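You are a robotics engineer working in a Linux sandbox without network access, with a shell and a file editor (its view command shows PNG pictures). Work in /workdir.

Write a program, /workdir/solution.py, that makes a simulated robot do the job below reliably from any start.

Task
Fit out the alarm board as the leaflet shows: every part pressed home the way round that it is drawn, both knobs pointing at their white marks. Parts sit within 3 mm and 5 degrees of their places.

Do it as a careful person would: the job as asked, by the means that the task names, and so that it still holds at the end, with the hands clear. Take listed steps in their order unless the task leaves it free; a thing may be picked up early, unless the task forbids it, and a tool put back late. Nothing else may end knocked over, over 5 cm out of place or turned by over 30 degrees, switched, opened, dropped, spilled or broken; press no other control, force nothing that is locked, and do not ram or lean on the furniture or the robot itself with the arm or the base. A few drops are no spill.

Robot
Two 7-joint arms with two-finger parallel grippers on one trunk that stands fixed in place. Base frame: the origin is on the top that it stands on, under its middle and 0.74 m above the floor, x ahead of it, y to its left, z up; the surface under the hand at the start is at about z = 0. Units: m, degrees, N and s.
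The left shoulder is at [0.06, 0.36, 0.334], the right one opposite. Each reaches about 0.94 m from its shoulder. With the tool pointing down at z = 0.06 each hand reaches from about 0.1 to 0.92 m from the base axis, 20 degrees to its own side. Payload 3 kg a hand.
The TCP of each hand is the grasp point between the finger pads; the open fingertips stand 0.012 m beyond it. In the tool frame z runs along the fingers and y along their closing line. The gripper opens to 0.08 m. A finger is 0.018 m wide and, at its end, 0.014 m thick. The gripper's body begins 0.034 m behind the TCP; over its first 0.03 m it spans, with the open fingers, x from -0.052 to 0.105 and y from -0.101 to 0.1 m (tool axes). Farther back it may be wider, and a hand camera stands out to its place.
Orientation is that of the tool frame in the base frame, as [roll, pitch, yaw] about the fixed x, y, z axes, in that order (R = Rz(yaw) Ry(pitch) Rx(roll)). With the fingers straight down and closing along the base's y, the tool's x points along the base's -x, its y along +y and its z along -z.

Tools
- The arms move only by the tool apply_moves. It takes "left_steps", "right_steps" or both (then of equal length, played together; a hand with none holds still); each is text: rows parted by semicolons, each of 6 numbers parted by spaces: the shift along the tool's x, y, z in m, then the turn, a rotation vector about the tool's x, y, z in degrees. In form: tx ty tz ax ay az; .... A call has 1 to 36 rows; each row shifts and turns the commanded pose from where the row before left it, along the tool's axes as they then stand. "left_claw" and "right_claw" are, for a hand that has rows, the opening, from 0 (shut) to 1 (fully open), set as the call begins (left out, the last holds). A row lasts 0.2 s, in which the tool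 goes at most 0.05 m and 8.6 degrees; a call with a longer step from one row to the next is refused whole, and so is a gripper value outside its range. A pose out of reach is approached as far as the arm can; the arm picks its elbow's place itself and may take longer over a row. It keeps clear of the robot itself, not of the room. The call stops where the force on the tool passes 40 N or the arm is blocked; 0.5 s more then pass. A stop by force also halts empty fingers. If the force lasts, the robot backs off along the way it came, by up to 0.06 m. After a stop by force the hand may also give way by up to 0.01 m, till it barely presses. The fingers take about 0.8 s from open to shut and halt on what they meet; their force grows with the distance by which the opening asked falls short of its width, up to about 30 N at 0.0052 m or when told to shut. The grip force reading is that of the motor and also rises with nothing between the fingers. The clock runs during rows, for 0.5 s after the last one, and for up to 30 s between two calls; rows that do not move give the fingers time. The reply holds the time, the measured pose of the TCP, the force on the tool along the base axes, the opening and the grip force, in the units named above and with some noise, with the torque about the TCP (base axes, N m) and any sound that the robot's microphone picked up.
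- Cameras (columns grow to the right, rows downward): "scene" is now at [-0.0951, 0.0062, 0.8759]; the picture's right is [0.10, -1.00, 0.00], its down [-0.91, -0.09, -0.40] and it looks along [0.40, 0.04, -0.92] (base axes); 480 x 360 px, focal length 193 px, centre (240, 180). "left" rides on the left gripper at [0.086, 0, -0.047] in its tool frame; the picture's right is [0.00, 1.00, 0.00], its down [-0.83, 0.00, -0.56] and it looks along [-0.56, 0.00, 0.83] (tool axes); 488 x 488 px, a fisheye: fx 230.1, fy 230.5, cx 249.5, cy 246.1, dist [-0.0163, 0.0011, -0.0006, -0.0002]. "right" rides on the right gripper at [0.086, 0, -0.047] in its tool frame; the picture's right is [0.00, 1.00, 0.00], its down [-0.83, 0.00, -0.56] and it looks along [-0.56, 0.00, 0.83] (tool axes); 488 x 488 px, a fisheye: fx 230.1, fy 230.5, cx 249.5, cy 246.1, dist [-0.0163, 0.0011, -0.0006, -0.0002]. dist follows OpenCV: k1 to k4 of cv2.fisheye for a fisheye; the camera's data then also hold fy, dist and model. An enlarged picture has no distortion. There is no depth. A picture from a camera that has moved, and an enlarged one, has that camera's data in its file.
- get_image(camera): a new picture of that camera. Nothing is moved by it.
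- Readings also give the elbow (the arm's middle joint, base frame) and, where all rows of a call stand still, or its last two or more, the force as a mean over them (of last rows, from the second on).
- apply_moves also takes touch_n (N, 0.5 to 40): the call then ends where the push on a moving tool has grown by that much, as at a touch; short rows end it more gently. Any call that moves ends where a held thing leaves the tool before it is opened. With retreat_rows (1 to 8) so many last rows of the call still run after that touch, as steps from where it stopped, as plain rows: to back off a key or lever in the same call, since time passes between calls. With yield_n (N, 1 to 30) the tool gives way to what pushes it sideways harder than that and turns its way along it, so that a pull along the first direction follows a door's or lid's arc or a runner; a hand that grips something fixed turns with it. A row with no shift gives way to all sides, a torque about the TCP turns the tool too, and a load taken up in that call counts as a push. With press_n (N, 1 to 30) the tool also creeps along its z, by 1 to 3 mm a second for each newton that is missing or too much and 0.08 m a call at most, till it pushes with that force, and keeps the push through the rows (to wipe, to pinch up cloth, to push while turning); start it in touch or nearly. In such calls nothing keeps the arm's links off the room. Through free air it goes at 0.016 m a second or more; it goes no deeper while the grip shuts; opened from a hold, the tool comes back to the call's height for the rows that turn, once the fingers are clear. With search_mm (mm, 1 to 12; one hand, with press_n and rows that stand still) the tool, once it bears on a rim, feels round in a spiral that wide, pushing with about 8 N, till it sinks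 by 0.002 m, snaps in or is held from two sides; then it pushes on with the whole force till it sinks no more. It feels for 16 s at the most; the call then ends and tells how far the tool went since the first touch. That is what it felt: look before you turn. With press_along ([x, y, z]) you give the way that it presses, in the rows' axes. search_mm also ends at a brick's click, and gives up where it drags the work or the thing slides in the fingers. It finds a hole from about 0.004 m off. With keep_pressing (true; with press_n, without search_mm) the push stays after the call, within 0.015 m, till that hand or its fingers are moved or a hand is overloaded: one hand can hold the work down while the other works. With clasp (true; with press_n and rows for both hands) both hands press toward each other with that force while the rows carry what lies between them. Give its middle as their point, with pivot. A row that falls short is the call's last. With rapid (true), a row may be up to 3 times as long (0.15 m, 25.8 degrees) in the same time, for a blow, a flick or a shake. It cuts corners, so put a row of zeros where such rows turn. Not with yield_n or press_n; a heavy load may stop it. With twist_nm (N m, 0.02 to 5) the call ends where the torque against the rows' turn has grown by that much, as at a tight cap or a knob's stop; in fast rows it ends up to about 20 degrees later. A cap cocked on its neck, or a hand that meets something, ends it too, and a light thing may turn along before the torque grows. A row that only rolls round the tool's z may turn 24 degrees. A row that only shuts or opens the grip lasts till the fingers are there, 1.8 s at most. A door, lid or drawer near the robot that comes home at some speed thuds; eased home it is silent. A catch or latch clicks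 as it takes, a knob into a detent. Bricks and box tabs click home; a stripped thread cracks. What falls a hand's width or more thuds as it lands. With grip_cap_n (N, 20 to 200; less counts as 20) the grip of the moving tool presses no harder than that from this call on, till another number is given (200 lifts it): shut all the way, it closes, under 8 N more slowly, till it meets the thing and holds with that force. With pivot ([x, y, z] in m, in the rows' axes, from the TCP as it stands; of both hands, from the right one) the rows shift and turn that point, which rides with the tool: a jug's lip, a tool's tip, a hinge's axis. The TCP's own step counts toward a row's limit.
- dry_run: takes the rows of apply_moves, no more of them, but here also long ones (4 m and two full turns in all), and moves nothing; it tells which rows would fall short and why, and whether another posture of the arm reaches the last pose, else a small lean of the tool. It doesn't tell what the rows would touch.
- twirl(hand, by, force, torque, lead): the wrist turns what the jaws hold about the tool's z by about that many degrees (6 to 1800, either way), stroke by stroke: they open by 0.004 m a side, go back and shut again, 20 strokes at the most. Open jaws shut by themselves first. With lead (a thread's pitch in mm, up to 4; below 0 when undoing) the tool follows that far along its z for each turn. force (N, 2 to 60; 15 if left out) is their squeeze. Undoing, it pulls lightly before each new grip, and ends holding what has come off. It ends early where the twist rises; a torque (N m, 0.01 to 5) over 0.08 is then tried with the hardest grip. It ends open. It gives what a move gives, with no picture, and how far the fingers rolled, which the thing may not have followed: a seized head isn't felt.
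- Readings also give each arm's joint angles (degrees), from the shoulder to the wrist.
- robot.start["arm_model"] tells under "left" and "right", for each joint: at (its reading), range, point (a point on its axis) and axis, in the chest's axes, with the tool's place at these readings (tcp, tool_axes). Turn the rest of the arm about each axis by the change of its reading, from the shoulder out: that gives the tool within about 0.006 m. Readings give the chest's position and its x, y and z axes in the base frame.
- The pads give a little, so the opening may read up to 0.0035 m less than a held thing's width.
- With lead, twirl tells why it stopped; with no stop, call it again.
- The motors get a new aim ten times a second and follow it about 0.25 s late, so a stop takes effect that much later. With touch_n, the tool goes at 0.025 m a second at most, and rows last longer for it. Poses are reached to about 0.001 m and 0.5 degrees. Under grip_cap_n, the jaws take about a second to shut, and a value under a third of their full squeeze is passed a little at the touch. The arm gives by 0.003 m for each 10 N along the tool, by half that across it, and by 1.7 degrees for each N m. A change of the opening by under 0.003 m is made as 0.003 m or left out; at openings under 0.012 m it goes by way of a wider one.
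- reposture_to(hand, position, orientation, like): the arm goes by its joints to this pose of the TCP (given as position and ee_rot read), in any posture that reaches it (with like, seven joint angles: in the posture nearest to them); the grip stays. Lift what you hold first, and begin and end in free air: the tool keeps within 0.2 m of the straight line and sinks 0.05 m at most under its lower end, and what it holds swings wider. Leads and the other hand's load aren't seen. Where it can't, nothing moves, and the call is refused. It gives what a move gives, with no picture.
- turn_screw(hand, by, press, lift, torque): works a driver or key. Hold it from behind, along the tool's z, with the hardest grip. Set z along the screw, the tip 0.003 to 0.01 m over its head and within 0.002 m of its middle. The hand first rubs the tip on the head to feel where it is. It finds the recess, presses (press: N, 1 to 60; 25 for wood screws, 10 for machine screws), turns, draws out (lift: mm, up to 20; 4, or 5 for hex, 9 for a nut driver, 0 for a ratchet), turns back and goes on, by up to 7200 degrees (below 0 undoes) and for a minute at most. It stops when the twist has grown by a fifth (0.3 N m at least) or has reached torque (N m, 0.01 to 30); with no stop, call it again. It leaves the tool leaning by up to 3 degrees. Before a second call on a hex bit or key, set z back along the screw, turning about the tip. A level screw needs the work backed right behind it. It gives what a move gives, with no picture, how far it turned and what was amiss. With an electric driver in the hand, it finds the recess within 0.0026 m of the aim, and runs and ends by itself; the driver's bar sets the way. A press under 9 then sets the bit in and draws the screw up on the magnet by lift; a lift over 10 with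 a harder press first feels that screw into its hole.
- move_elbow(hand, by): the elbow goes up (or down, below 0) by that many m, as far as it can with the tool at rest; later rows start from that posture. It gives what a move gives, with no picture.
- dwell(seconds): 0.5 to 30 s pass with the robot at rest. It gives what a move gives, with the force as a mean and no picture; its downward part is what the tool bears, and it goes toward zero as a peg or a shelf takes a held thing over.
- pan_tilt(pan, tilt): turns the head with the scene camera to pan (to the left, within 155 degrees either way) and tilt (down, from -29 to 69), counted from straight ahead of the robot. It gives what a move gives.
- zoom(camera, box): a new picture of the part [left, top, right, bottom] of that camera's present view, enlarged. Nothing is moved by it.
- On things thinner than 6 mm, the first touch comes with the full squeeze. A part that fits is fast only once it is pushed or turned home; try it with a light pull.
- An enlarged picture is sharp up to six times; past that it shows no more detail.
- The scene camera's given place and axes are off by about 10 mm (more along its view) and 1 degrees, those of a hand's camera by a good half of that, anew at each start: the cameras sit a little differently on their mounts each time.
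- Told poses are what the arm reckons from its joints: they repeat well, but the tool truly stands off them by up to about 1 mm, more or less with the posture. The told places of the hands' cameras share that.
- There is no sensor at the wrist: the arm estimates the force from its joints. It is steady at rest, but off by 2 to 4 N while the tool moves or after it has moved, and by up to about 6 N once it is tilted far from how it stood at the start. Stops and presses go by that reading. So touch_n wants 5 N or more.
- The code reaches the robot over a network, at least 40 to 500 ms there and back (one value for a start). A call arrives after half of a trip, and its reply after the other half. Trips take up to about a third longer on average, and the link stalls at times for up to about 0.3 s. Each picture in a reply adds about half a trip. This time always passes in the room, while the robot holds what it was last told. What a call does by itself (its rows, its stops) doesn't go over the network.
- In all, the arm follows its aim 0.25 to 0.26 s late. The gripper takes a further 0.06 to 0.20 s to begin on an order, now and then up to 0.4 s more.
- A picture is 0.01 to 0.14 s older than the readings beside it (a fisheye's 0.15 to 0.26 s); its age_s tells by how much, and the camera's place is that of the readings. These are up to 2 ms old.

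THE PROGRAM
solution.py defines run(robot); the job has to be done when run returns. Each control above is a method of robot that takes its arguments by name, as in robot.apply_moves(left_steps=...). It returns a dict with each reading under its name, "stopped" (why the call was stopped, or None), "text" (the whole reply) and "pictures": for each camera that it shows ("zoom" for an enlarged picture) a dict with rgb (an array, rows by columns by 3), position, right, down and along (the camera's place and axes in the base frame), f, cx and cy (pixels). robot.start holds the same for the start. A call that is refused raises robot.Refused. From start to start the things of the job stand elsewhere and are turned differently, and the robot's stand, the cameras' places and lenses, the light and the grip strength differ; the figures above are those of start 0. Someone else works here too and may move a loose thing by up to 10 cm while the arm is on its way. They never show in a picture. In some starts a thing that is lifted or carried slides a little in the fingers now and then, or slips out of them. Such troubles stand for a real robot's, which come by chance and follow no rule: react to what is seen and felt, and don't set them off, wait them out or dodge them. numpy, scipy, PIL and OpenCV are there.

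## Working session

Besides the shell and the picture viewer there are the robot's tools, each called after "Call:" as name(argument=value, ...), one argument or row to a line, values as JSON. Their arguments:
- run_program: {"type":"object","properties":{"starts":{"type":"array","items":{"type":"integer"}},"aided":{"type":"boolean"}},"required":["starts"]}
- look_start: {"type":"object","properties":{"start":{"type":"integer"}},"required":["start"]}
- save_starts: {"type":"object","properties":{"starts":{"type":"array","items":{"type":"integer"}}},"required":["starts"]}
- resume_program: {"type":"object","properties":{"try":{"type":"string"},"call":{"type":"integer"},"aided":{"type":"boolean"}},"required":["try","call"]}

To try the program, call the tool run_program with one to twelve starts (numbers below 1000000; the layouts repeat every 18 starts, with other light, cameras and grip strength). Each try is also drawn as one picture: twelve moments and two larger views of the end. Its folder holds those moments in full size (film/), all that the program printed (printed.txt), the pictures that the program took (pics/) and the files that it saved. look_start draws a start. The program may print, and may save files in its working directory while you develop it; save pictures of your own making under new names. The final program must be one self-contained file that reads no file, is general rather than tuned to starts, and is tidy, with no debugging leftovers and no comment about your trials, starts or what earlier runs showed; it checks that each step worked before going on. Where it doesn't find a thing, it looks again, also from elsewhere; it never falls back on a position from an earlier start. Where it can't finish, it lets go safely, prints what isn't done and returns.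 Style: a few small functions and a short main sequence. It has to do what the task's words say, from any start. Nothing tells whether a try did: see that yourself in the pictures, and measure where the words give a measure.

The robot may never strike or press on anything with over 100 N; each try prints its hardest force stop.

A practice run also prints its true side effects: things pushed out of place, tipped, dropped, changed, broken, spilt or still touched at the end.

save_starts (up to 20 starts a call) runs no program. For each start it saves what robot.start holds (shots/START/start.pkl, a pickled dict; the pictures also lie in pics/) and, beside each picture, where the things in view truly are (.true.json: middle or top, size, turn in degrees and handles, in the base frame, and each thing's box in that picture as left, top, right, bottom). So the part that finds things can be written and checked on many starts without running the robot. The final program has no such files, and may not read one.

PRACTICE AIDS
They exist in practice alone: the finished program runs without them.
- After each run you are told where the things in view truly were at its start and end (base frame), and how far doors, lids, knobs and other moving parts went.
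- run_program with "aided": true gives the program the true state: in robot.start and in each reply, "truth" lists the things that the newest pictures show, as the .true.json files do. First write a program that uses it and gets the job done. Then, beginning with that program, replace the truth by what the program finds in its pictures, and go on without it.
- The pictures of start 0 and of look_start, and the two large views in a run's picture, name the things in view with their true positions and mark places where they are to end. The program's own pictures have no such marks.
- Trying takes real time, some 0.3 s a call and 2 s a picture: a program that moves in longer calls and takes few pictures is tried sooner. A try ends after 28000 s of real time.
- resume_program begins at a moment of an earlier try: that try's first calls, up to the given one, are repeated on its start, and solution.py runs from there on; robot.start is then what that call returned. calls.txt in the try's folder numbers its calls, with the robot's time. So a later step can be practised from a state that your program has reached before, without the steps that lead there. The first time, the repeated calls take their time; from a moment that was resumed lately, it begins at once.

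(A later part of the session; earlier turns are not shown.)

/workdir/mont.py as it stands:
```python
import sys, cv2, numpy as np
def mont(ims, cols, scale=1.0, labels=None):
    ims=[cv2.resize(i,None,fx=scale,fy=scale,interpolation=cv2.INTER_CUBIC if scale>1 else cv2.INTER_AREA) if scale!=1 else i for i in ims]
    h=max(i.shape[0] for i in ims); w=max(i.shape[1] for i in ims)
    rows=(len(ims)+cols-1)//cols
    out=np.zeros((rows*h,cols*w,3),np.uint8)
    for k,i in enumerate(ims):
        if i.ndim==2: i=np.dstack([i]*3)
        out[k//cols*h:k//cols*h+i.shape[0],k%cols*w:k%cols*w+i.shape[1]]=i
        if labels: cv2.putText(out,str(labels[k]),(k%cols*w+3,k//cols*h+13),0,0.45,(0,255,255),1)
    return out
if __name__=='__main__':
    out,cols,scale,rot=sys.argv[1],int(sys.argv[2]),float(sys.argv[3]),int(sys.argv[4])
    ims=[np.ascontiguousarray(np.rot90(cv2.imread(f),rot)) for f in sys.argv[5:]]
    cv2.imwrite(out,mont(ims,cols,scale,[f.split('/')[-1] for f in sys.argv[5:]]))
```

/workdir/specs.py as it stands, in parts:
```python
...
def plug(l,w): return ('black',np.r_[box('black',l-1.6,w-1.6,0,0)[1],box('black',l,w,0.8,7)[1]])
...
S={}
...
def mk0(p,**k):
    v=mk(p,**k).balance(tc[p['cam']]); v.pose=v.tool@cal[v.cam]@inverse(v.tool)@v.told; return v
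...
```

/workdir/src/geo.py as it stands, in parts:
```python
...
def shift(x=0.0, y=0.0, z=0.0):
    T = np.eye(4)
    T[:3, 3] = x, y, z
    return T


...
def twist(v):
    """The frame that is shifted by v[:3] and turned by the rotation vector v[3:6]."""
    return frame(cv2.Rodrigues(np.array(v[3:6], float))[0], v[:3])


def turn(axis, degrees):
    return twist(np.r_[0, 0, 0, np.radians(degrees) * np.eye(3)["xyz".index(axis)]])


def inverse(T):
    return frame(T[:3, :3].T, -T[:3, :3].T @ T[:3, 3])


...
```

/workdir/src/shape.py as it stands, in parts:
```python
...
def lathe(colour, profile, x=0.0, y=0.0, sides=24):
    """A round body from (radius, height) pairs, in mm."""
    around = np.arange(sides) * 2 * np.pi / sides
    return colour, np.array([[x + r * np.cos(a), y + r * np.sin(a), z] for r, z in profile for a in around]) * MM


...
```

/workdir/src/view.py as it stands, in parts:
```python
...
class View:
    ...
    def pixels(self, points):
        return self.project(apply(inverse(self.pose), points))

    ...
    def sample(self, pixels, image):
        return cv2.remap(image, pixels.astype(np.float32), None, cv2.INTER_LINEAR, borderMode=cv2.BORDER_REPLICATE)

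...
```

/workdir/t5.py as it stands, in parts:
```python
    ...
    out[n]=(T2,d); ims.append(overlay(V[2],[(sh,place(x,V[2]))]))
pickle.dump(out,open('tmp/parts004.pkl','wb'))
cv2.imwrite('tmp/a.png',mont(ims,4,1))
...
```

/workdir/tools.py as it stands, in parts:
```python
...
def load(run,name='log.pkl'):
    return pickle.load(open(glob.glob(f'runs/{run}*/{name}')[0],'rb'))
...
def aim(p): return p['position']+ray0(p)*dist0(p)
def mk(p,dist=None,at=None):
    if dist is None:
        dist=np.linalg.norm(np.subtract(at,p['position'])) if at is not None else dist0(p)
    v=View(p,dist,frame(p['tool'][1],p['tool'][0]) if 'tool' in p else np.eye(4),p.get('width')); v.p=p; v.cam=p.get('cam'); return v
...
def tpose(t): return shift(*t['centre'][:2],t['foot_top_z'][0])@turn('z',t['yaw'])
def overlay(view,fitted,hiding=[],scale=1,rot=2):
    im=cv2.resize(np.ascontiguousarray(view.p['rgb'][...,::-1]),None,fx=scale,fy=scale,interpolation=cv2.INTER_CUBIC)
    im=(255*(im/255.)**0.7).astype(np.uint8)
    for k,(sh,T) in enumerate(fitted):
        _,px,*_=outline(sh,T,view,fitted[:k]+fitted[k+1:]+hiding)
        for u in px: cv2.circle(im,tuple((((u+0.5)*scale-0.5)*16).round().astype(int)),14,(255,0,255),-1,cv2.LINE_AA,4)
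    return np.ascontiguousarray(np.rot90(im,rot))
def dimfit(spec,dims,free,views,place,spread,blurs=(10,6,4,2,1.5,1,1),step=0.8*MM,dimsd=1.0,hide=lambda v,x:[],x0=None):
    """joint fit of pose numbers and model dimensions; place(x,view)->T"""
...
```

View /workdir/tmp/a.png

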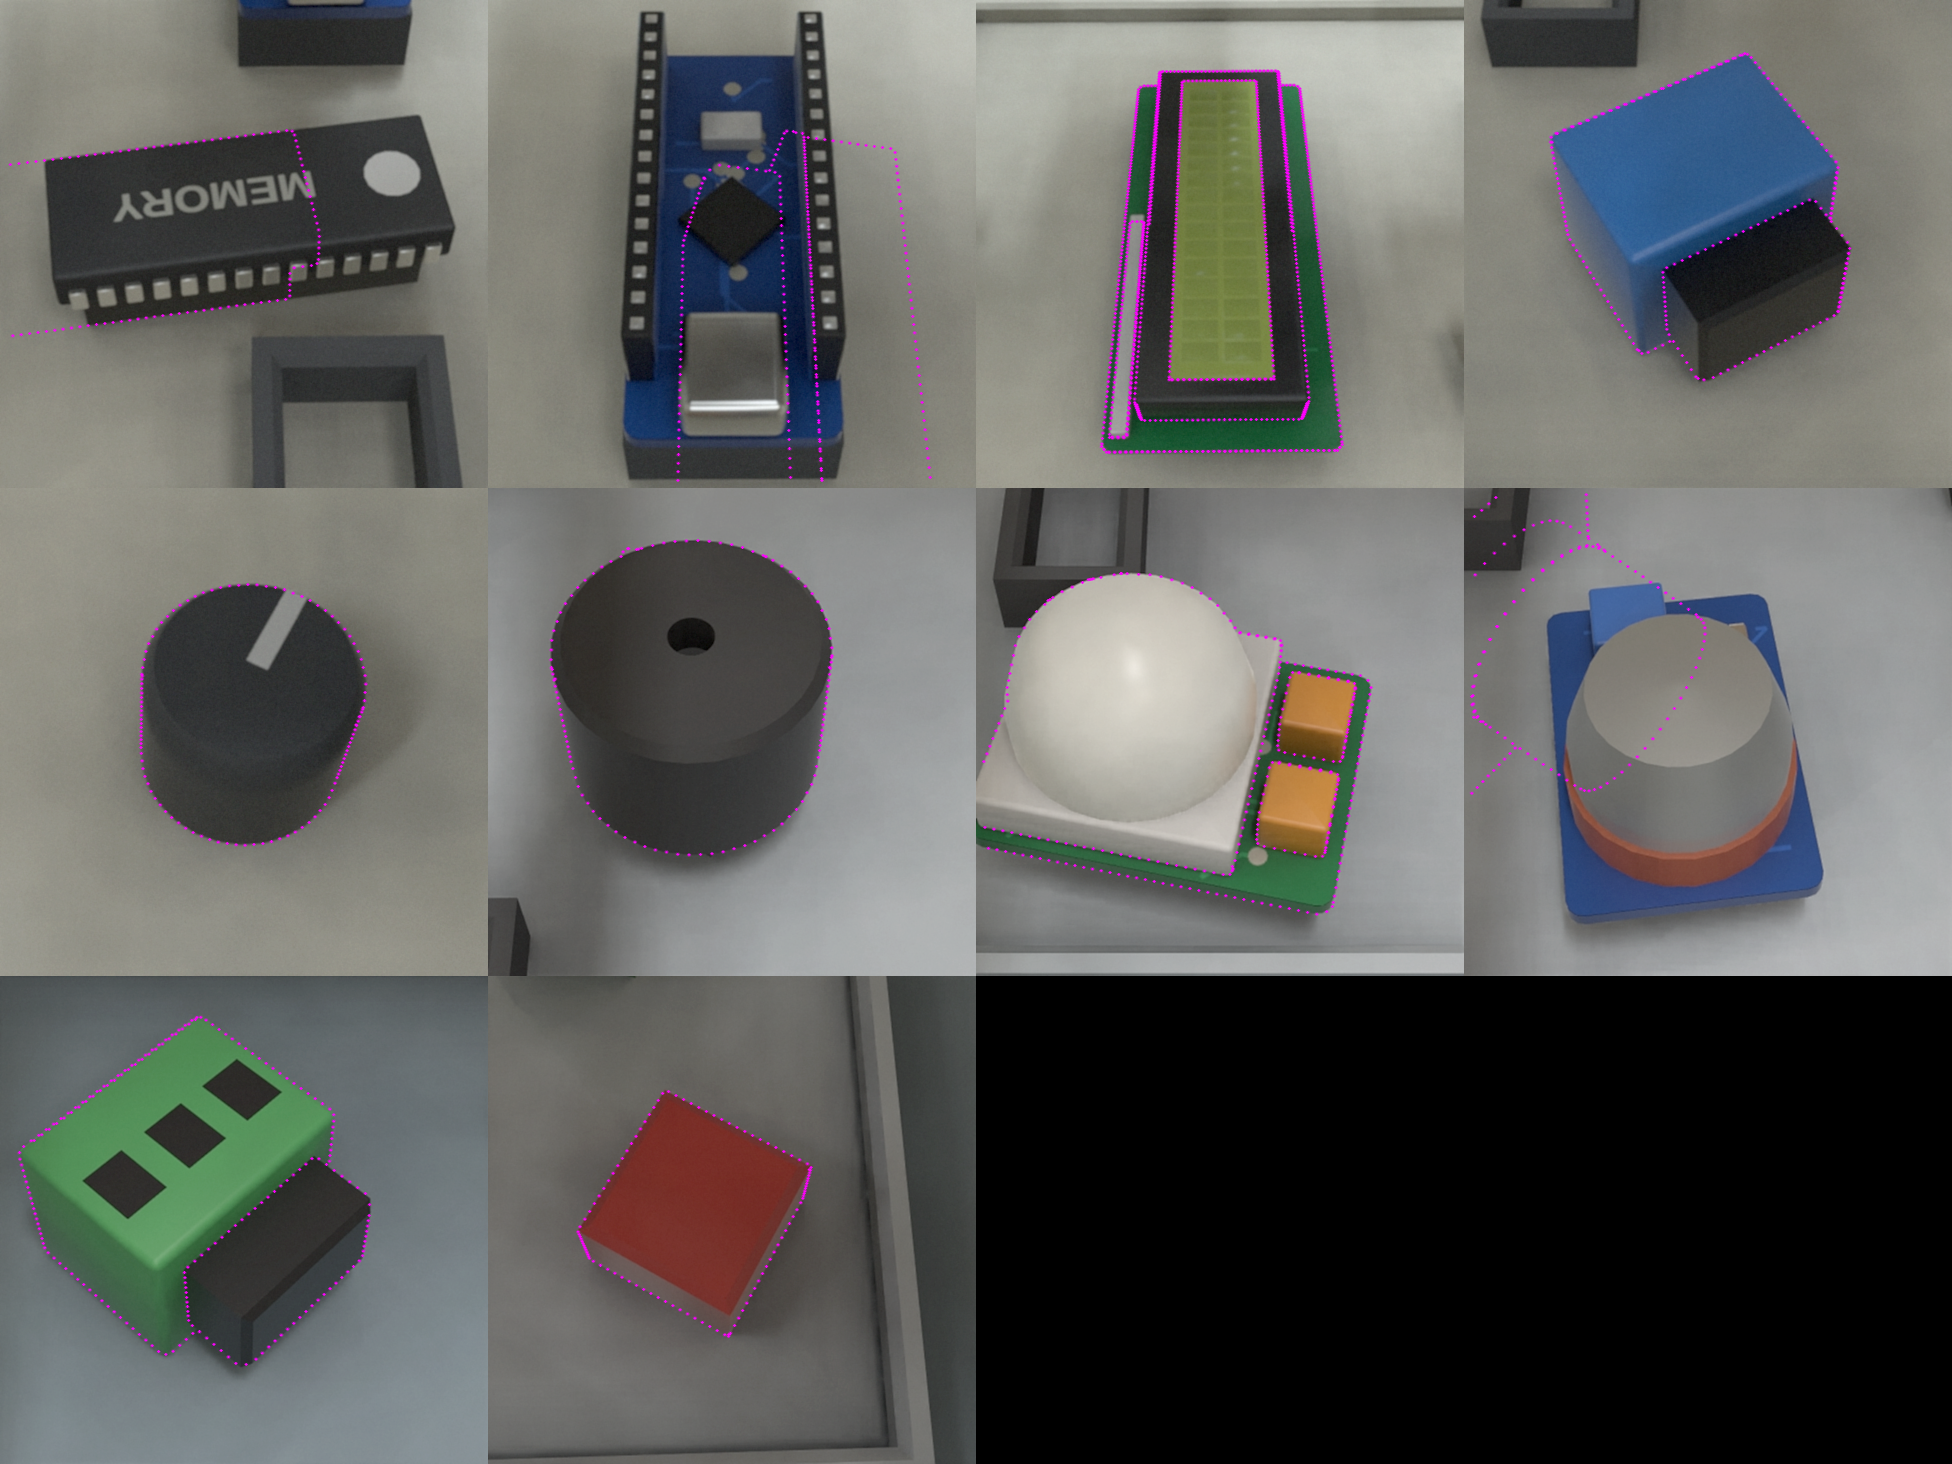

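```bash
cd /workdir && ls runs runs/009_start2 shots/0 shots/0/pics && cat shots/0/pics/*scene.true.json | python3 -c "
import json,sys
d=json.load(sys.stdin)
d=d if isinstance(d,list) else d.get('things',d)
for t in d: print(t)
" && python3 -c "
import pickle
s=pickle.load(open('shots/0/start.pkl','rb'))
print(s.keys()); print(s['arm_model'])"
```

```text
runs:
002_start1
003_start0
004_start0
005_start0
006_start0
007_start0
008_start1
009_start11
009_start12
009_start15
009_start16
009_start17
009_start2
009_start3
009_start6
009_start8
009_start9
010_start0

runs/009_start2:
calls.txt
film
film.png
log.pkl
moves.txt
pics
printed.txt
solution.py
truth.pkl

shots/0:
pics
start.pkl

shots/0/pics:
000_left.json
000_left.png
000_left.true.json
000_right.json
000_right.png
000_right.true.json
000_scene.json
000_scene.png
000_scene.true.json
{'name': 'alarm board', 'centre': [0.271, 0.023, 0.016], 'size': [0.212, 0.152, 0.031], 'yaw': 16.0, 'tilt': 0, 'foot_top_z': [0.0, 0.031], 'box': [229, 162, 268, 208]}
{'name': 'memory chip', 'centre': [0.337, 0.282, 0.011], 'size': [0.037, 0.014, 0.012], 'yaw': 8.0, 'tilt': 0, 'foot_top_z': [0.005, 0.017]}
{'name': 'controller module', 'centre': [0.328, 0.233, 0.014], 'size': [0.045, 0.019, 0.017], 'yaw': -90.0, 'tilt': 0, 'foot_top_z': [0.006, 0.023], 'box': [202, 166, 211, 171]}
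{'name': 'blue relay', 'centre': [0.31, 0.364, 0.014], 'size': [0.022, 0.017, 0.024], 'yaw': 30.0, 'tilt': 90, 'foot_top_z': [0.005, 0.022]}
{'name': 'round siren', 'centre': [0.325, -0.199, 0.017], 'size': [0.023, 0.023, 0.023], 'yaw': -35.0, 'tilt': 0, 'foot_top_z': [0.005, 0.028]}
{'name': 'display module', 'centre': [0.398, 0.256, 0.014], 'size': [0.08, 0.036, 0.017], 'yaw': -90.0, 'tilt': 0, 'foot_top_z': [0.006, 0.023], 'box': [196, 153, 213, 160]}
{'name': 'motion sensor', 'centre': [0.406, -0.139, 0.019], 'size': [0.033, 0.025, 0.028], 'yaw': 168.0, 'tilt': 0, 'foot_top_z': [0.005, 0.033], 'box': [279, 158, 286, 165]}
{'name': 'smoke sensor', 'centre': [0.392, -0.21, 0.017], 'size': [0.033, 0.022, 0.024], 'yaw': -82.0, 'tilt': 0, 'foot_top_z': [0.005, 0.029]}
{'name': 'green terminal block', 'centre': [0.42, -0.081, 0.008], 'size': [0.016, 0.022, 0.024], 'yaw': 137.0, 'tilt': 90, 'foot_top_z': [0.0, 0.016]}
{'name': 'pointer knob', 'centre': [0.244, 0.283, 0.013], 'size': [0.02, 0.02, 0.016], 'yaw': -166.0, 'tilt': 0, 'foot_top_z': [0.005, 0.021]}
{'name': 'pointer knob', 'centre': [0.21, 0.234, 0.013], 'size': [0.02, 0.02, 0.016], 'yaw': 105.0, 'tilt': 0, 'foot_top_z': [0.005, 0.021]}
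{'name': 'alarm leaflet', 'centre': [0.607, 0.057, 0.133], 'size': [0.42, 0.193, 0.265], 'yaw': -93.0, 'tilt': 0, 'foot_top_z': [0.0, 0.265], 'box': [205, 75, 298, 147]}
{'name': 'beige parts tray', 'centre': [0.328, 0.285, 0.007], 'size': [0.22, 0.28, 0.013], 'yaw': -90.0, 'tilt': 0, 'foot_top_z': [0.0, 0.013], 'box': [169, 143, 222, 198]}
{'name': 'grey parts tray', 'centre': [0.349, -0.229, 0.007], 'size': [0.22, 0.28, 0.013], 'yaw': -90.0, 'tilt': 0, 'foot_top_z': [0.0, 0.013], 'box': [277, 148, 326, 204]}
{'name': 'orange t-shirt', 'centre': [0.375, 0.566, 0.007], 'corners': [[0.22, 0.667, 0.022], [0.216, 0.434, 0.004], [0.533, 0.433, 0.003], [0.53, 0.674, 0.006]], 'top_z': 0.027, 'own_corners': [[0.237, 0.434, 0.011], [0.512, 0.433, 0.011], [0.422, 0.542, 0.005], [0.328, 0.544, 0.005]], 'lies_open': 0.44, 'neck': [0.375, 0.455, 0.006], 'box': [115, 129, 177, 186]}
dict_keys(['stopped', 'text', 'clock', 'left_position', 'left_ee_rot', 'left_contact_force', 'left_moment', 'left_gripper_width', 'left_grip_force', 'left_joint angles', 'left_elbow', 'right_position', 'right_ee_rot', 'right_contact_force', 'right_moment', 'right_gripper_width', 'right_grip_force', 'right_joint angles', 'right_elbow', 'chest position', 'chest axes', 'head pan, tilt', 'pictures', 'arm_model'])
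{'left': {'at': [6.74, -22.28, 4.67, 144.02, 2.07, 58.22, 9.96], 'range': [[-164.0, 164.0], [-99.0, 99.0], [-164.0, 164.0], [6.0, 174.0], [-164.0, 164.0], [-33.0, 179.0], [-209.0, 119.0]], 'point': [[0.06, 0.36, 0.0], [0.06, 0.36, 0.0], [-0.059, 0.3741, 0.2925], [0.0158, 0.3585, 0.3236], [0.3795, 0.2915, 0.1914], [0.3795, 0.2915, 0.1914], [0.4662, 0.2763, 0.0843]], 'axis': [[0.0, 0.0, -1.0], [0.1173, 0.9931, 0.0], [0.3764, -0.0445, -0.9254], [0.1918, 0.981, 0.0309], [-0.8371, 0.1471, 0.5269], [0.1732, 0.9849, 0.0002], [0.0003, -0.0003, 1.0]], 'slides': [False, False, False, False, False, False, False], 'tcp': [0.4662, 0.2763, -0.0157], 'tool_axes': [[-1.0, 0.0002, 0.0003], [0.0002, 1.0, 0.0003], [-0.0003, 0.0003, -1.0]]}, 'right': {'at': [14.66, 5.87, 4.83, 117.96, -0.56, 56.14, 19.79], 'range': [[-164.0, 164.0], [-99.0, 99.0], [-164.0, 164.0], [6.0, 174.0], [-164.0, 164.0], [-33.0, 179.0], [-209.0, 119.0]], 'point': [[0.06, -0.36, 0.0], [0.06, -0.36, 0.0], [0.0912, -0.3518, 0.3144], [0.1686, -0.3244, 0.306], [0.5123, -0.2016, 0.1609], [0.5123, -0.2016, 0.1609], [0.5952, -0.1718, 0.0539]], 'axis': [[0.0, 0.0, 1.0], [-0.2531, 0.9674, 0.0], [0.0989, 0.0259, 0.9948], [-0.3332, 0.9428, 0.0086], [0.7818, 0.2814, -0.5564], [-0.3383, 0.941, 0.0005], [0.0006, 0.0008, -1.0]], 'slides': [False, False, False, False, False, False, False], 'tcp': [0.5952, -0.1717, -0.0461], 'tool_axes': [[-1.0, 0.0003, -0.0006], [0.0003, 1.0, 0.0008], [0.0006, 0.0008, -1.0]]}}
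```

```bash
cd /workdir && cat > t6.py <<'E'
from specs import *
L=load('004')
tr={t['name']:t for t in (lambda d:d if isinstance(d,list) else d['things'])(json.load(open('shots/0/pics/000_scene.true.json')))}
old=pickle.load(open('tmp/parts004.pkl','rb'))
S['memory']=(dict(L=37,W=13,H=12,z0=7,dx=-14,dr=2.5,pw=14,p0=6.,p1=8.,pl=34.5),lambda d:[plug(33,11),box('black',d['L'],d['W'],d['z0'],d['H'],0,0,0.3),lathe('pale',[(d['dr'],d['H']),(d['dr'],d['H']+0.05)],d['dx'],0,12)])
S['knob']=(dict(R=10,H=16,R1=9.2,z1=15,pw=2,p0=0.5,p1=9.4),lambda d:[lathe('black',[(d['R'],0),(d['R'],d['z1']),(d['R1'],d['H'])]),box('pale',d['pw'],d['p1']-d['p0'],d['H'],d['H']+0.1,0,(d['p0']+d['p1'])/2)])
ims=[];out={}
for i,n,full in ((0,'memory','memory chip'),(1,'controller','controller module'),(7,'smoke','smoke sensor'),(4,'knob',None),(8,'terminal',None)):
    V=[mk0(p) for p in L[10+4*i:14+4*i]]
    d,spec=S[n]
    if full: T=tpose(tr[full])
    elif n=='knob':
        c=aim(V[0].p); T=shift(0.244,0.283,0.005)@turn('z',-166) if abs(c[0]-.244)<.01 else shift(0.21,0.234,0.005)@turn('z',105)
    else: T=old[n][0]@turn('z',180)
    def place(x,v): k=6+3*V.index(v); return inverse(shift(*x[k:k+3])@v.pose)@T@twist(x[:6])
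    sp=np.r_[[3e-3]*3,[0.03]*3,[2e-4]*12]
    x,_,_=dimfit(spec,d,[],V,place,sp,blurs=(16,10,6,4))
    x,d,sh=dimfit(spec,d,[k for k in d if k not in ('pw','p0','p1','pl') or n=='knob'],V,place,sp,x0=x,blurs=(10,8,6,4,3,2,1.5,1,1))
    T2=T@twist(x[:6]); print('   ',n,T2[:3,3]*1e3,Rotation.from_matrix(T2[:3,:3]).as_euler('xyz',degrees=True))
    out[n]=(T2,d); ims+=[overlay(V[k],[(sh,place(x,V[k]))]) for k in (0,1,2,3)]
pickle.dump({**old,**out},open('tmp/parts004b.pkl','wb'))
cv2.imwrite('tmp/a.png',mont(ims,4,0.8))
E
python3 t6.py
```

```text
found 0.74 rms 2.04 
found 0.98 rms 0.30 L=36.94 W=13.97 H=12.05 z0=7.42(0.19) dx=-13.97 dr=2.73
    memory [336.2  282.6    4.68] [-0.19  0.15  8.51]
found 0.66 rms 1.98 
found 0.81 rms 0.63 L=44.67 W=18.65 z1=7.61 hl=37.93 hw=1.99 hx=1.99 hy=8.28 H=15.17 ux=-17.82 ul=9.21 uw=8.98 uh=12.15 cs=10.70 cz=8.31 cx=-0.02 qx=10.98 ql=3.43 qw=5.90 qz=9.69
    controller [327.32 233.67   7.33] [ -0.34   0.04 -89.6 ]
found 0.58 rms 1.83 
found 0.80 rms 0.43 L=32.92 W=21.98 z1=7.04 cx=-4.98 R=10.03 z2=12.03 R2=9.45 z3=15.94(0.21) R3=7.42 H=21.96(0.16) tx=11.41 ty=2.98 tl=7.04 tz=12.04
    smoke [ 391.27 -209.67    6.76] [ -0.05   0.   -82.29]
found 0.93 rms 1.05 
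found 0.95 rms 0.41 R=9.97 H=16.32(0.16) R1=9.05 z1=14.83(0.18) pw=2.11 p0=0.26 p1=8.92
    knob [243.12 283.2    5.32] [   0.07   -0.22 -166.  ]
found 0.69 rms 1.01 
found 0.91 rms 0.46 L=15.88 W=21.81 H=24.06 z0=7.17 hy=6.96 hw=4.36 h0=12.10 h1=17.57 sr=2.49 sy=6.97
    terminal [410.43 -72.01   8.41] [178.22 -89.57 -41.06]
```

View /workdir/tmp/a.png

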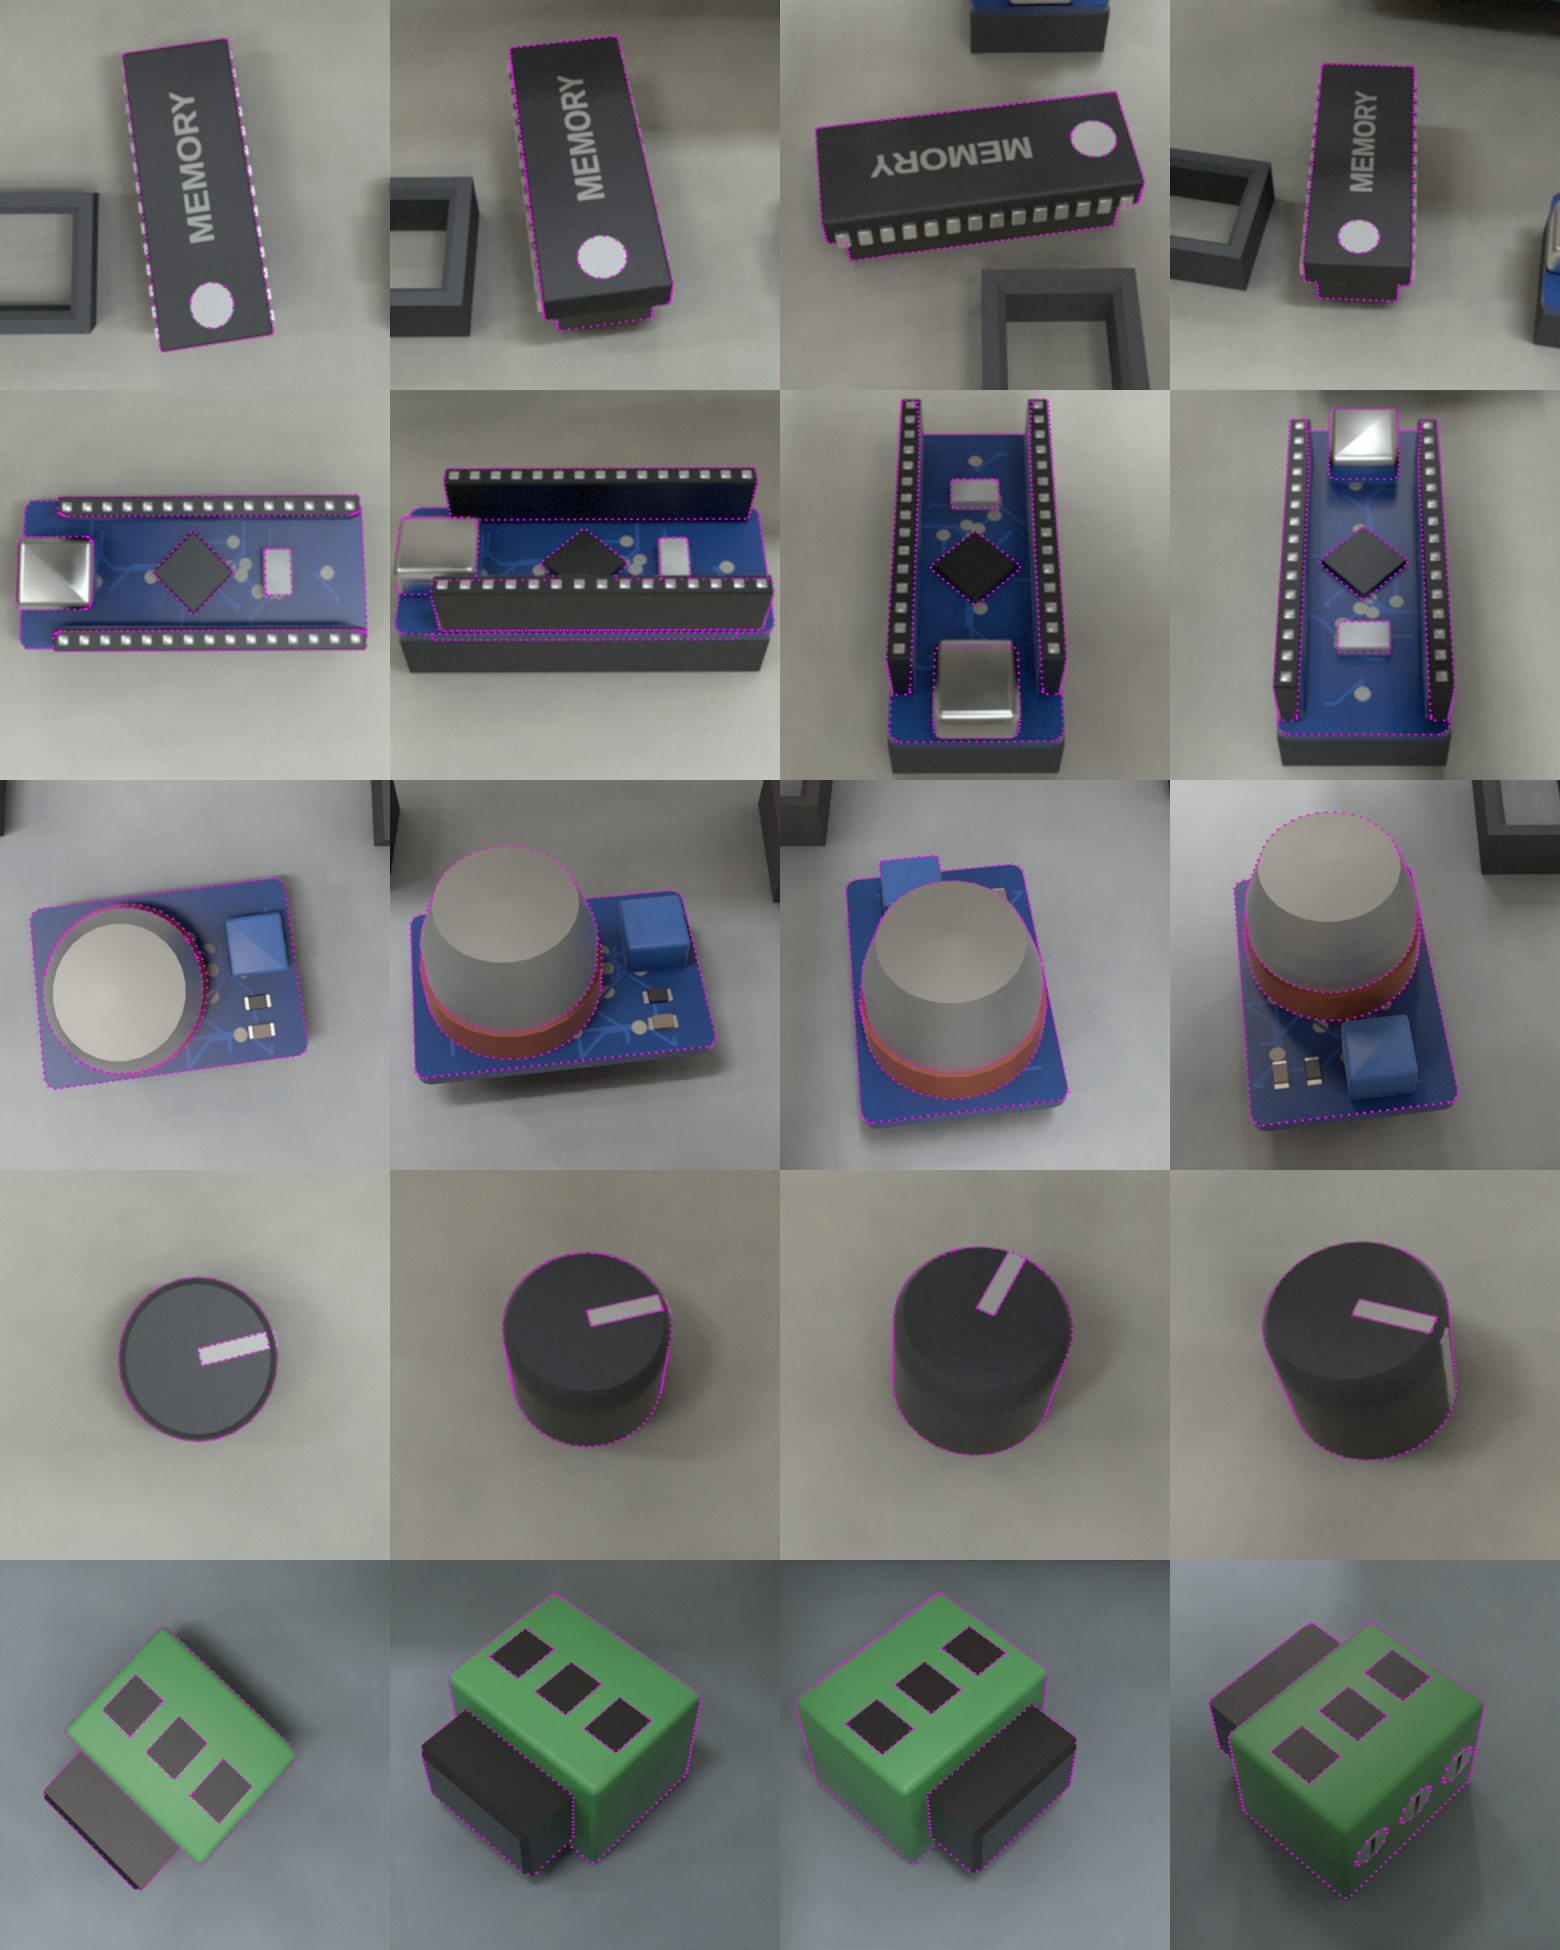

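```bash
cd /workdir
python3 - <<'E'
from tools import *
ims=[];lab=[]
for s in (2,3,6,8,9,11,12,15,16,17):
    L=load(f'009_start{s}')
    if s==2: print([(p['tag'],p['cam'],p['box']) for p in L])
    ims.append(L[0]['rgb'][...,::-1].copy()); lab.append(s)
cv2.imwrite('tmp/a.png',mont(ims,4,1,lab))
E
cat exp1.py
```

```text
[('scene', 'scene', [120, 80, 360, 260]), ('scene', 'scene', [180, 85, 300, 175]), ('tile', 'scene', [np.float64(152.4632045950768), np.float64(173.76927648156274), np.float64(236.4632045950768), np.float64(236.76927648156274)]), ('tile', 'scene', [np.float64(214.5681137307143), np.float64(173.77548697247633), np.float64(298.5681137307143), np.float64(236.77548697247633)]), ('tile', 'scene', [np.float64(276.6730228663518), np.float64(173.7816974633899), np.float64(360.6730228663518), np.float64(236.7816974633899)]), ('tile', 'scene', [np.float64(156.99873214011387), np.float64(135.0169392403475), np.float64(240.99873214011387), np.float64(198.0169392403475)]), ('tile', 'scene', [np.float64(212.92350009458434), np.float64(135.02253171714295), np.float64(296.92350009458437), np.float64(198.02253171714295)]), ('tile', 'scene', [np.float64(268.8482680490548), np.float64(135.0281241939384), np.float64(352.8482680490548), np.float64(198.0281241939384)]), ('fingers', 'left', [np.float64(139.5), np.float64(244.8737308328474), np.float64(359.5), np.float64(464.8737308328474)]), ('board', 'left', [np.float64(140.05760354913065), np.float64(135.840345738522), np.float64(360.05760354913065), np.float64(355.840345738522)]), ('board', 'left', [np.float64(139.835642972051), np.float64(135.97583447653923), np.float64(359.835642972051), np.float64(355.97583447653926)]), ('board', 'left', [np.float64(139.75759251141395), np.float64(135.6977599883985), np.float64(359.7575925114139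), np.float64(355.6977599883985)]), ('board', 'left', [np.float64(139.93863659485615), np.float64(136.17171273772016), np.float64(359.9386365948561), np.float64(356.17171273772016)]), ('survey', 'left', [np.float64(149.6891141624946), np.float64(67.1357180961817), np.float64(349.6891141624946), np.float64(267.1357180961817)]), ('survey', 'left', [np.float64(149.6853446317739), np.float64(179.23387483083025), np.float64(349.6853446317739), np.float64(379.23387483083025)]), ('survey', 'left', [np.float64(43.09150570897589), np.float64(57.94380964338774), np.float64(303.0915057089759), np.float64(317.94380964338774)]), ('fingers', 'right', [np.float64(139.5), np.float64(244.8737308328474), np.float64(359.5), np.float64(464.8737308328474)]), ('board', 'right', [np.float64(139.4532280912067), np.float64(136.37459386036673), np.float64(359.4532280912067), np.float64(356.37459386036676)]), ('board', 'right', [np.float64(139.5), np.float64(135.26188435550827), np.float64(359.5), np.float64(355.2618843555083)]), ('board', 'right', [np.float64(139.1477369914499), np.float64(135.20603720105305), np.float64(359.1477369914499), np.float64(355.20603720105305)]), ('board', 'right', [np.float64(139.22961971479674), np.float64(136.8336629288705), np.float64(359.22961971479674), np.float64(356.83366292887047)]), ('survey', 'right', [np.float64(149.03022239072007), np.float64(67.47438859202322), np.float64(349.03022239072004), np.float64(267.4743885920232)]), ('survey', 'right', [np.float64(149.1300484129181), np.float64(179.3988147448399), np.float64(349.1300484129181), np.float64(379.3988147448399)]), ('survey', 'right', [np.float64(195.8966803483603), np.float64(58.70971666629097), np.float64(455.8966803483603), np.float64(318.709716666291)])]
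DOWN=turn('y',180)
def run(robot):
    b=Bot(robot)
    try: main(b,robot)
    finally:
        b.save(); pickle.dump(b.truth,open('truth.pkl','wb'))
def main(b,robot):
    K={h:Kinematics(robot.start,h) for h in ('left','right')}
    f=open('moves.txt','w')
    def rp(h,T):
        q,s=K[h].solve([T]); t=b.r['clock']
        if not np.isfinite(s[0]): print('no ik',h,T[:3,3]); return False
        try: b.r=robot.reposture_to(hand=h,position=T[:3,3].tolist(),orientation=Rotation.from_matrix(T[:3,:3]).as_euler('xyz',degrees=True).tolist(),like=np.degrees(q[0]).tolist())
        except robot.Refused as e: print('refused',h,e); return False
        print(h,np.degrees(q[0]).round(),b.r[h+'_joint angles'],((b.r[h+'_position']-T[:3,3])*1e3).round(1),round(b.r['clock']-t,1),b.r['stopped'],b.r['text'][:b.r['text'].find('clock')],file=f)
        b.send(h,[[0]*6])
        return True
    for h in K:
        p,R=b.pose(h); b.go(h,[p[0]-0.03,p[1],0.37],R)
    park={h:shift(0.42,0.42*s,0.33)@DOWN for h,s in (('left',1),('right',-1))}
    for h in (('left','right') if b.r['left_position'][1]+b.r['right_position'][1]>0 else ('right','left')): rp(h,park[h])
    b.r=robot.pan_tilt(pan=0,tilt=62)
    b.pic('scene',[120,80,360,260],'scene'); b.pic('scene',[180,85,300,175],'scene')
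    T=dict(b.truth); B=np.array(T['alarm board']['centre']); p=b.log[0]
    for dx in (0.24,0.46):
        for dy in (0.3,0,-0.3):
            v=np.array([p['right'],p['down'],p['along']])@(np.array([dx,B[1]+dy,0])-p['position']); u=v[:2]/v[2]*193+[240,180]
            b.pic('scene',[u[0]-42,u[1]-31.5,u[0]+42,u[1]+31.5],'tile')
    for h,s in (('left',1),('right',-1)):
        b.shot(h,b.pose(h)[0],110,'fingers')
        for yaw,tilt,ht in ((0,30,0.24),(0,0,0.17),(-s*90,0,0.17),(-s*170,10,0.18)):
            R=Rz(yaw)@Ry(tilt)@D; ax=R@[-0.5613,0,0.8276]
            if rp(h,frame(R,B-ax*ht/-ax[2]-R@CAMP)): b.shot(h,B,110,'board')
        y=B[1]+s*0.27
        if rp(h,shift(0.40,y,0.28)@turn('y',28)@DOWN):
            for dx in (0.26,0.44): b.shot(h,[dx,y,0],100,'survey')
        if rp(h,shift(0.42,y,0.2)@turn('z',-90*s)@DOWN):
            b.shot(h,[0.33,y,0],130,'survey')
        rp(h,park[h])
```

View /workdir/tmp/a.png

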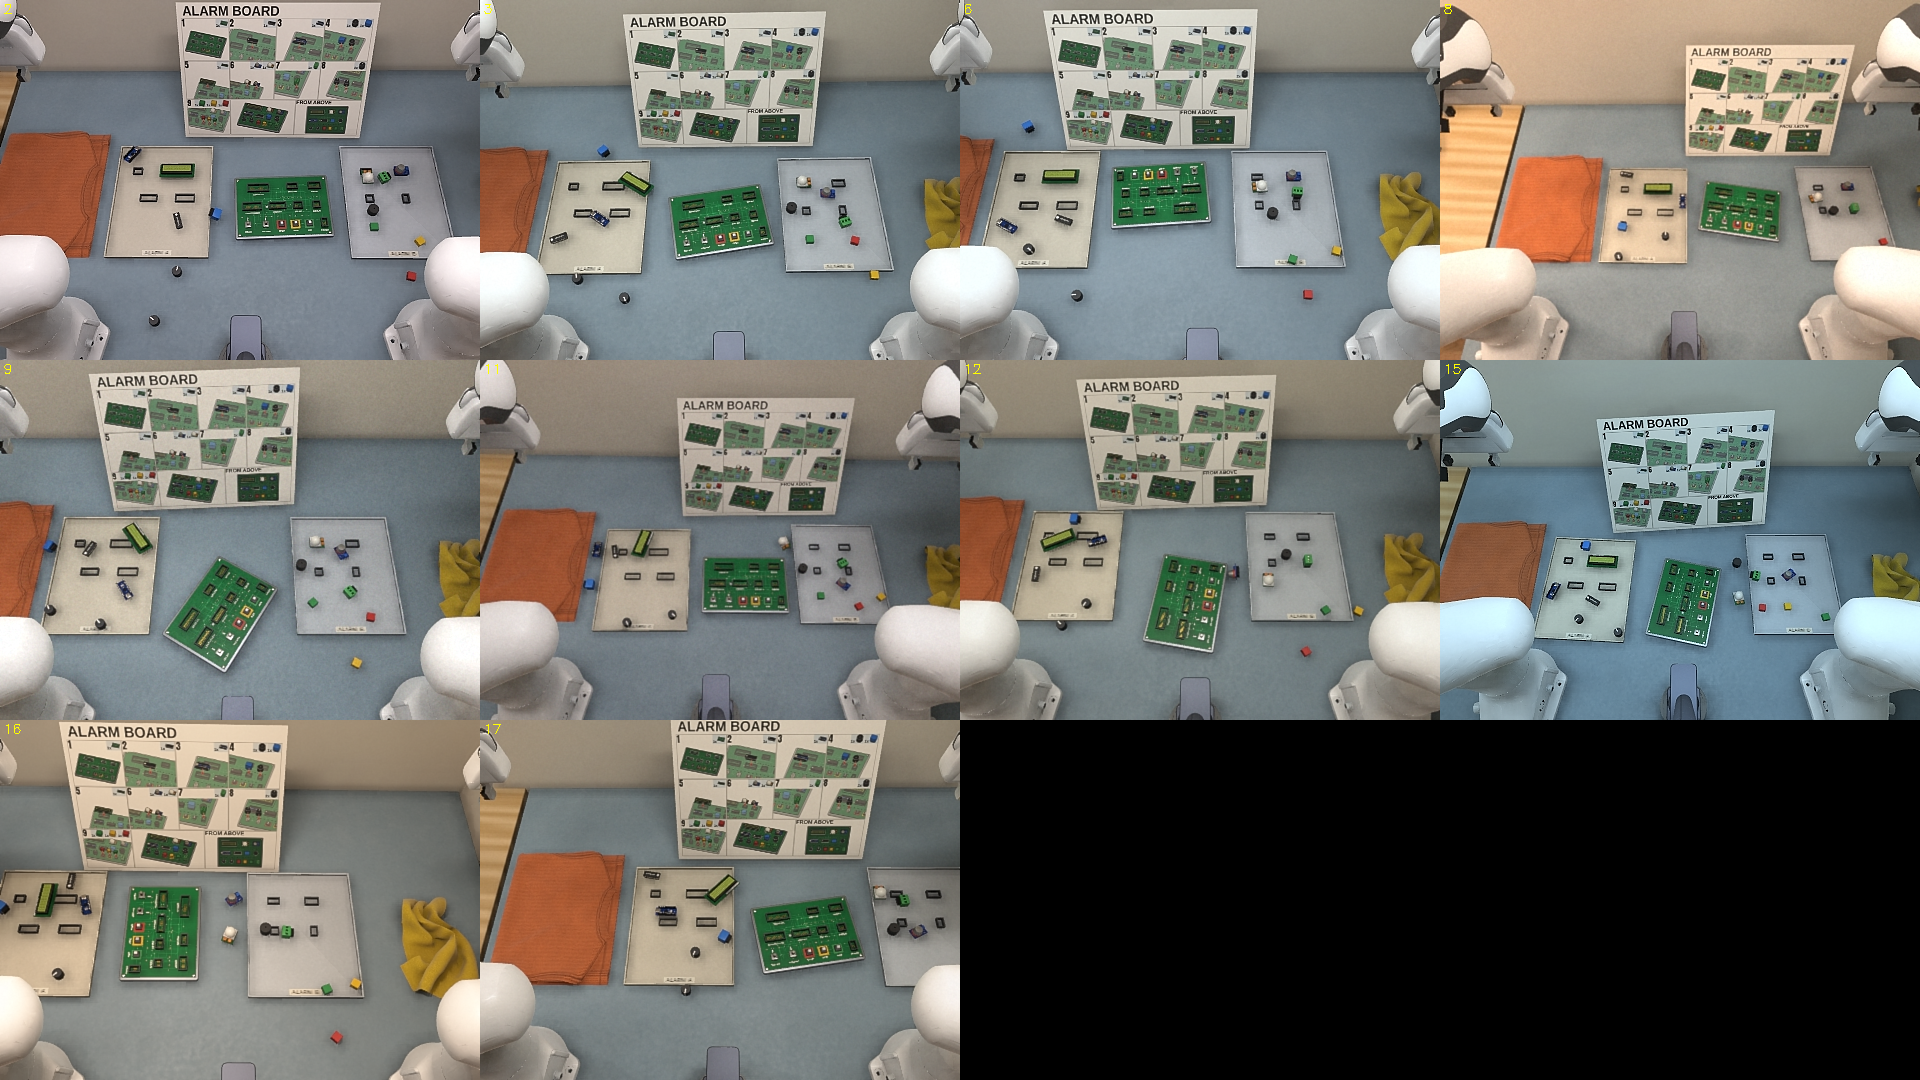

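```bash
cd /workdir && cat > t7.py <<'E'
from tools import *
ims=[]
for s in (1,2,8,9,15,16):
    L=load(f'009_start{s}' if s!=1 else '008'); T=load(f'009_start{s}' if s!=1 else '008','truth.pkl')
    v=mk(L[0])
    g=np.stack(np.meshgrid(np.arange(0.9,-0.0,-0.003),np.arange(0.8,-0.8,-0.003),indexing='ij'),-1); P=np.concatenate([g,0*g[...,:1]],-1)
    top=v.sample(v.pixels(P),v.raw); near=(g[...,0]>0.08)&(g[...,0]<0.2)&(abs(g[...,1])<0.2)
    c=np.median(top[near],0); r=np.log(top+2)-np.log(c+2)
    def at(n,dx=0.05):
        t=T[n]; m=np.linalg.norm(g-np.array(t['centre'][:2])+[dx,0],axis=-1)<0.04; return np.median(r[m],0)
    print(s,c,'beige',at('beige parts tray'),'grey',at('grey parts tray'),'leaf',at('alarm leaflet',0),'far table',np.median(r[(abs(g[...,0]-.62)<.03)&(abs(g[...,1]+.48)<.03)],0),'wall',np.median(r[(abs(g[...,0]-.85)<.03)&(abs(g[...,1]+.48)<.03)],0))
    ims+=[top[...,::-1].astype(np.uint8),np.clip(128+250*r.mean(2),0,255).astype(np.uint8),np.clip(128+500*(r[...,0]-r[...,2]),0,255).astype(np.uint8)]
cv2.imwrite('tmp/a.png',mont(ims,3,1))
E
python3 t7.py
```

```text
1 [100.86 114.89 119.03] beige [ 0.29  0.14 -0.01] grey [0.24 0.15 0.12] leaf [-0.68 -0.64 -0.77] far table [-0.32 -0.3  -0.31] wall [-0.01 -0.17 -0.33]
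2 [124.13 134.06 145.19] beige [0.46 0.3  0.14] grey [0.26 0.18 0.13] leaf [-0.97 -0.7  -1.1 ] far table [-0.21 -0.21 -0.22] wall [ 0.04 -0.11 -0.26]
8 [156.14 156.08 150.44] beige [0.4  0.26 0.1 ] grey [0.17 0.1  0.06] leaf [ 0.15  0.06 -0.1 ] far table [-0.39 -0.39 -0.4 ] wall [-0.28 -0.2  -0.42]
9 [127.57 141.29 148.29] beige [0.48 0.32 0.16] grey [0.24 0.16 0.12] leaf [0.35 0.21 0.1 ] far table [-0.26 -0.26 -0.27] wall [ 0.11 -0.06 -0.22]
15 [104.21 137.38 158.66] beige [0.44 0.28 0.12] grey [0.3  0.21 0.16] leaf [-0.05 -0.13 -0.3 ] far table [-0.28 -0.27 -0.28] wall [ 0.13 -0.03 -0.2 ]
16 [145.88 148.17 143.52] beige [0.36 0.22 0.07] grey [0.28 0.21 0.17] leaf [0.29 0.17 0.05] far table [-0.35 -0.34 -0.35] wall [-0.01 -0.16 -0.32]
```

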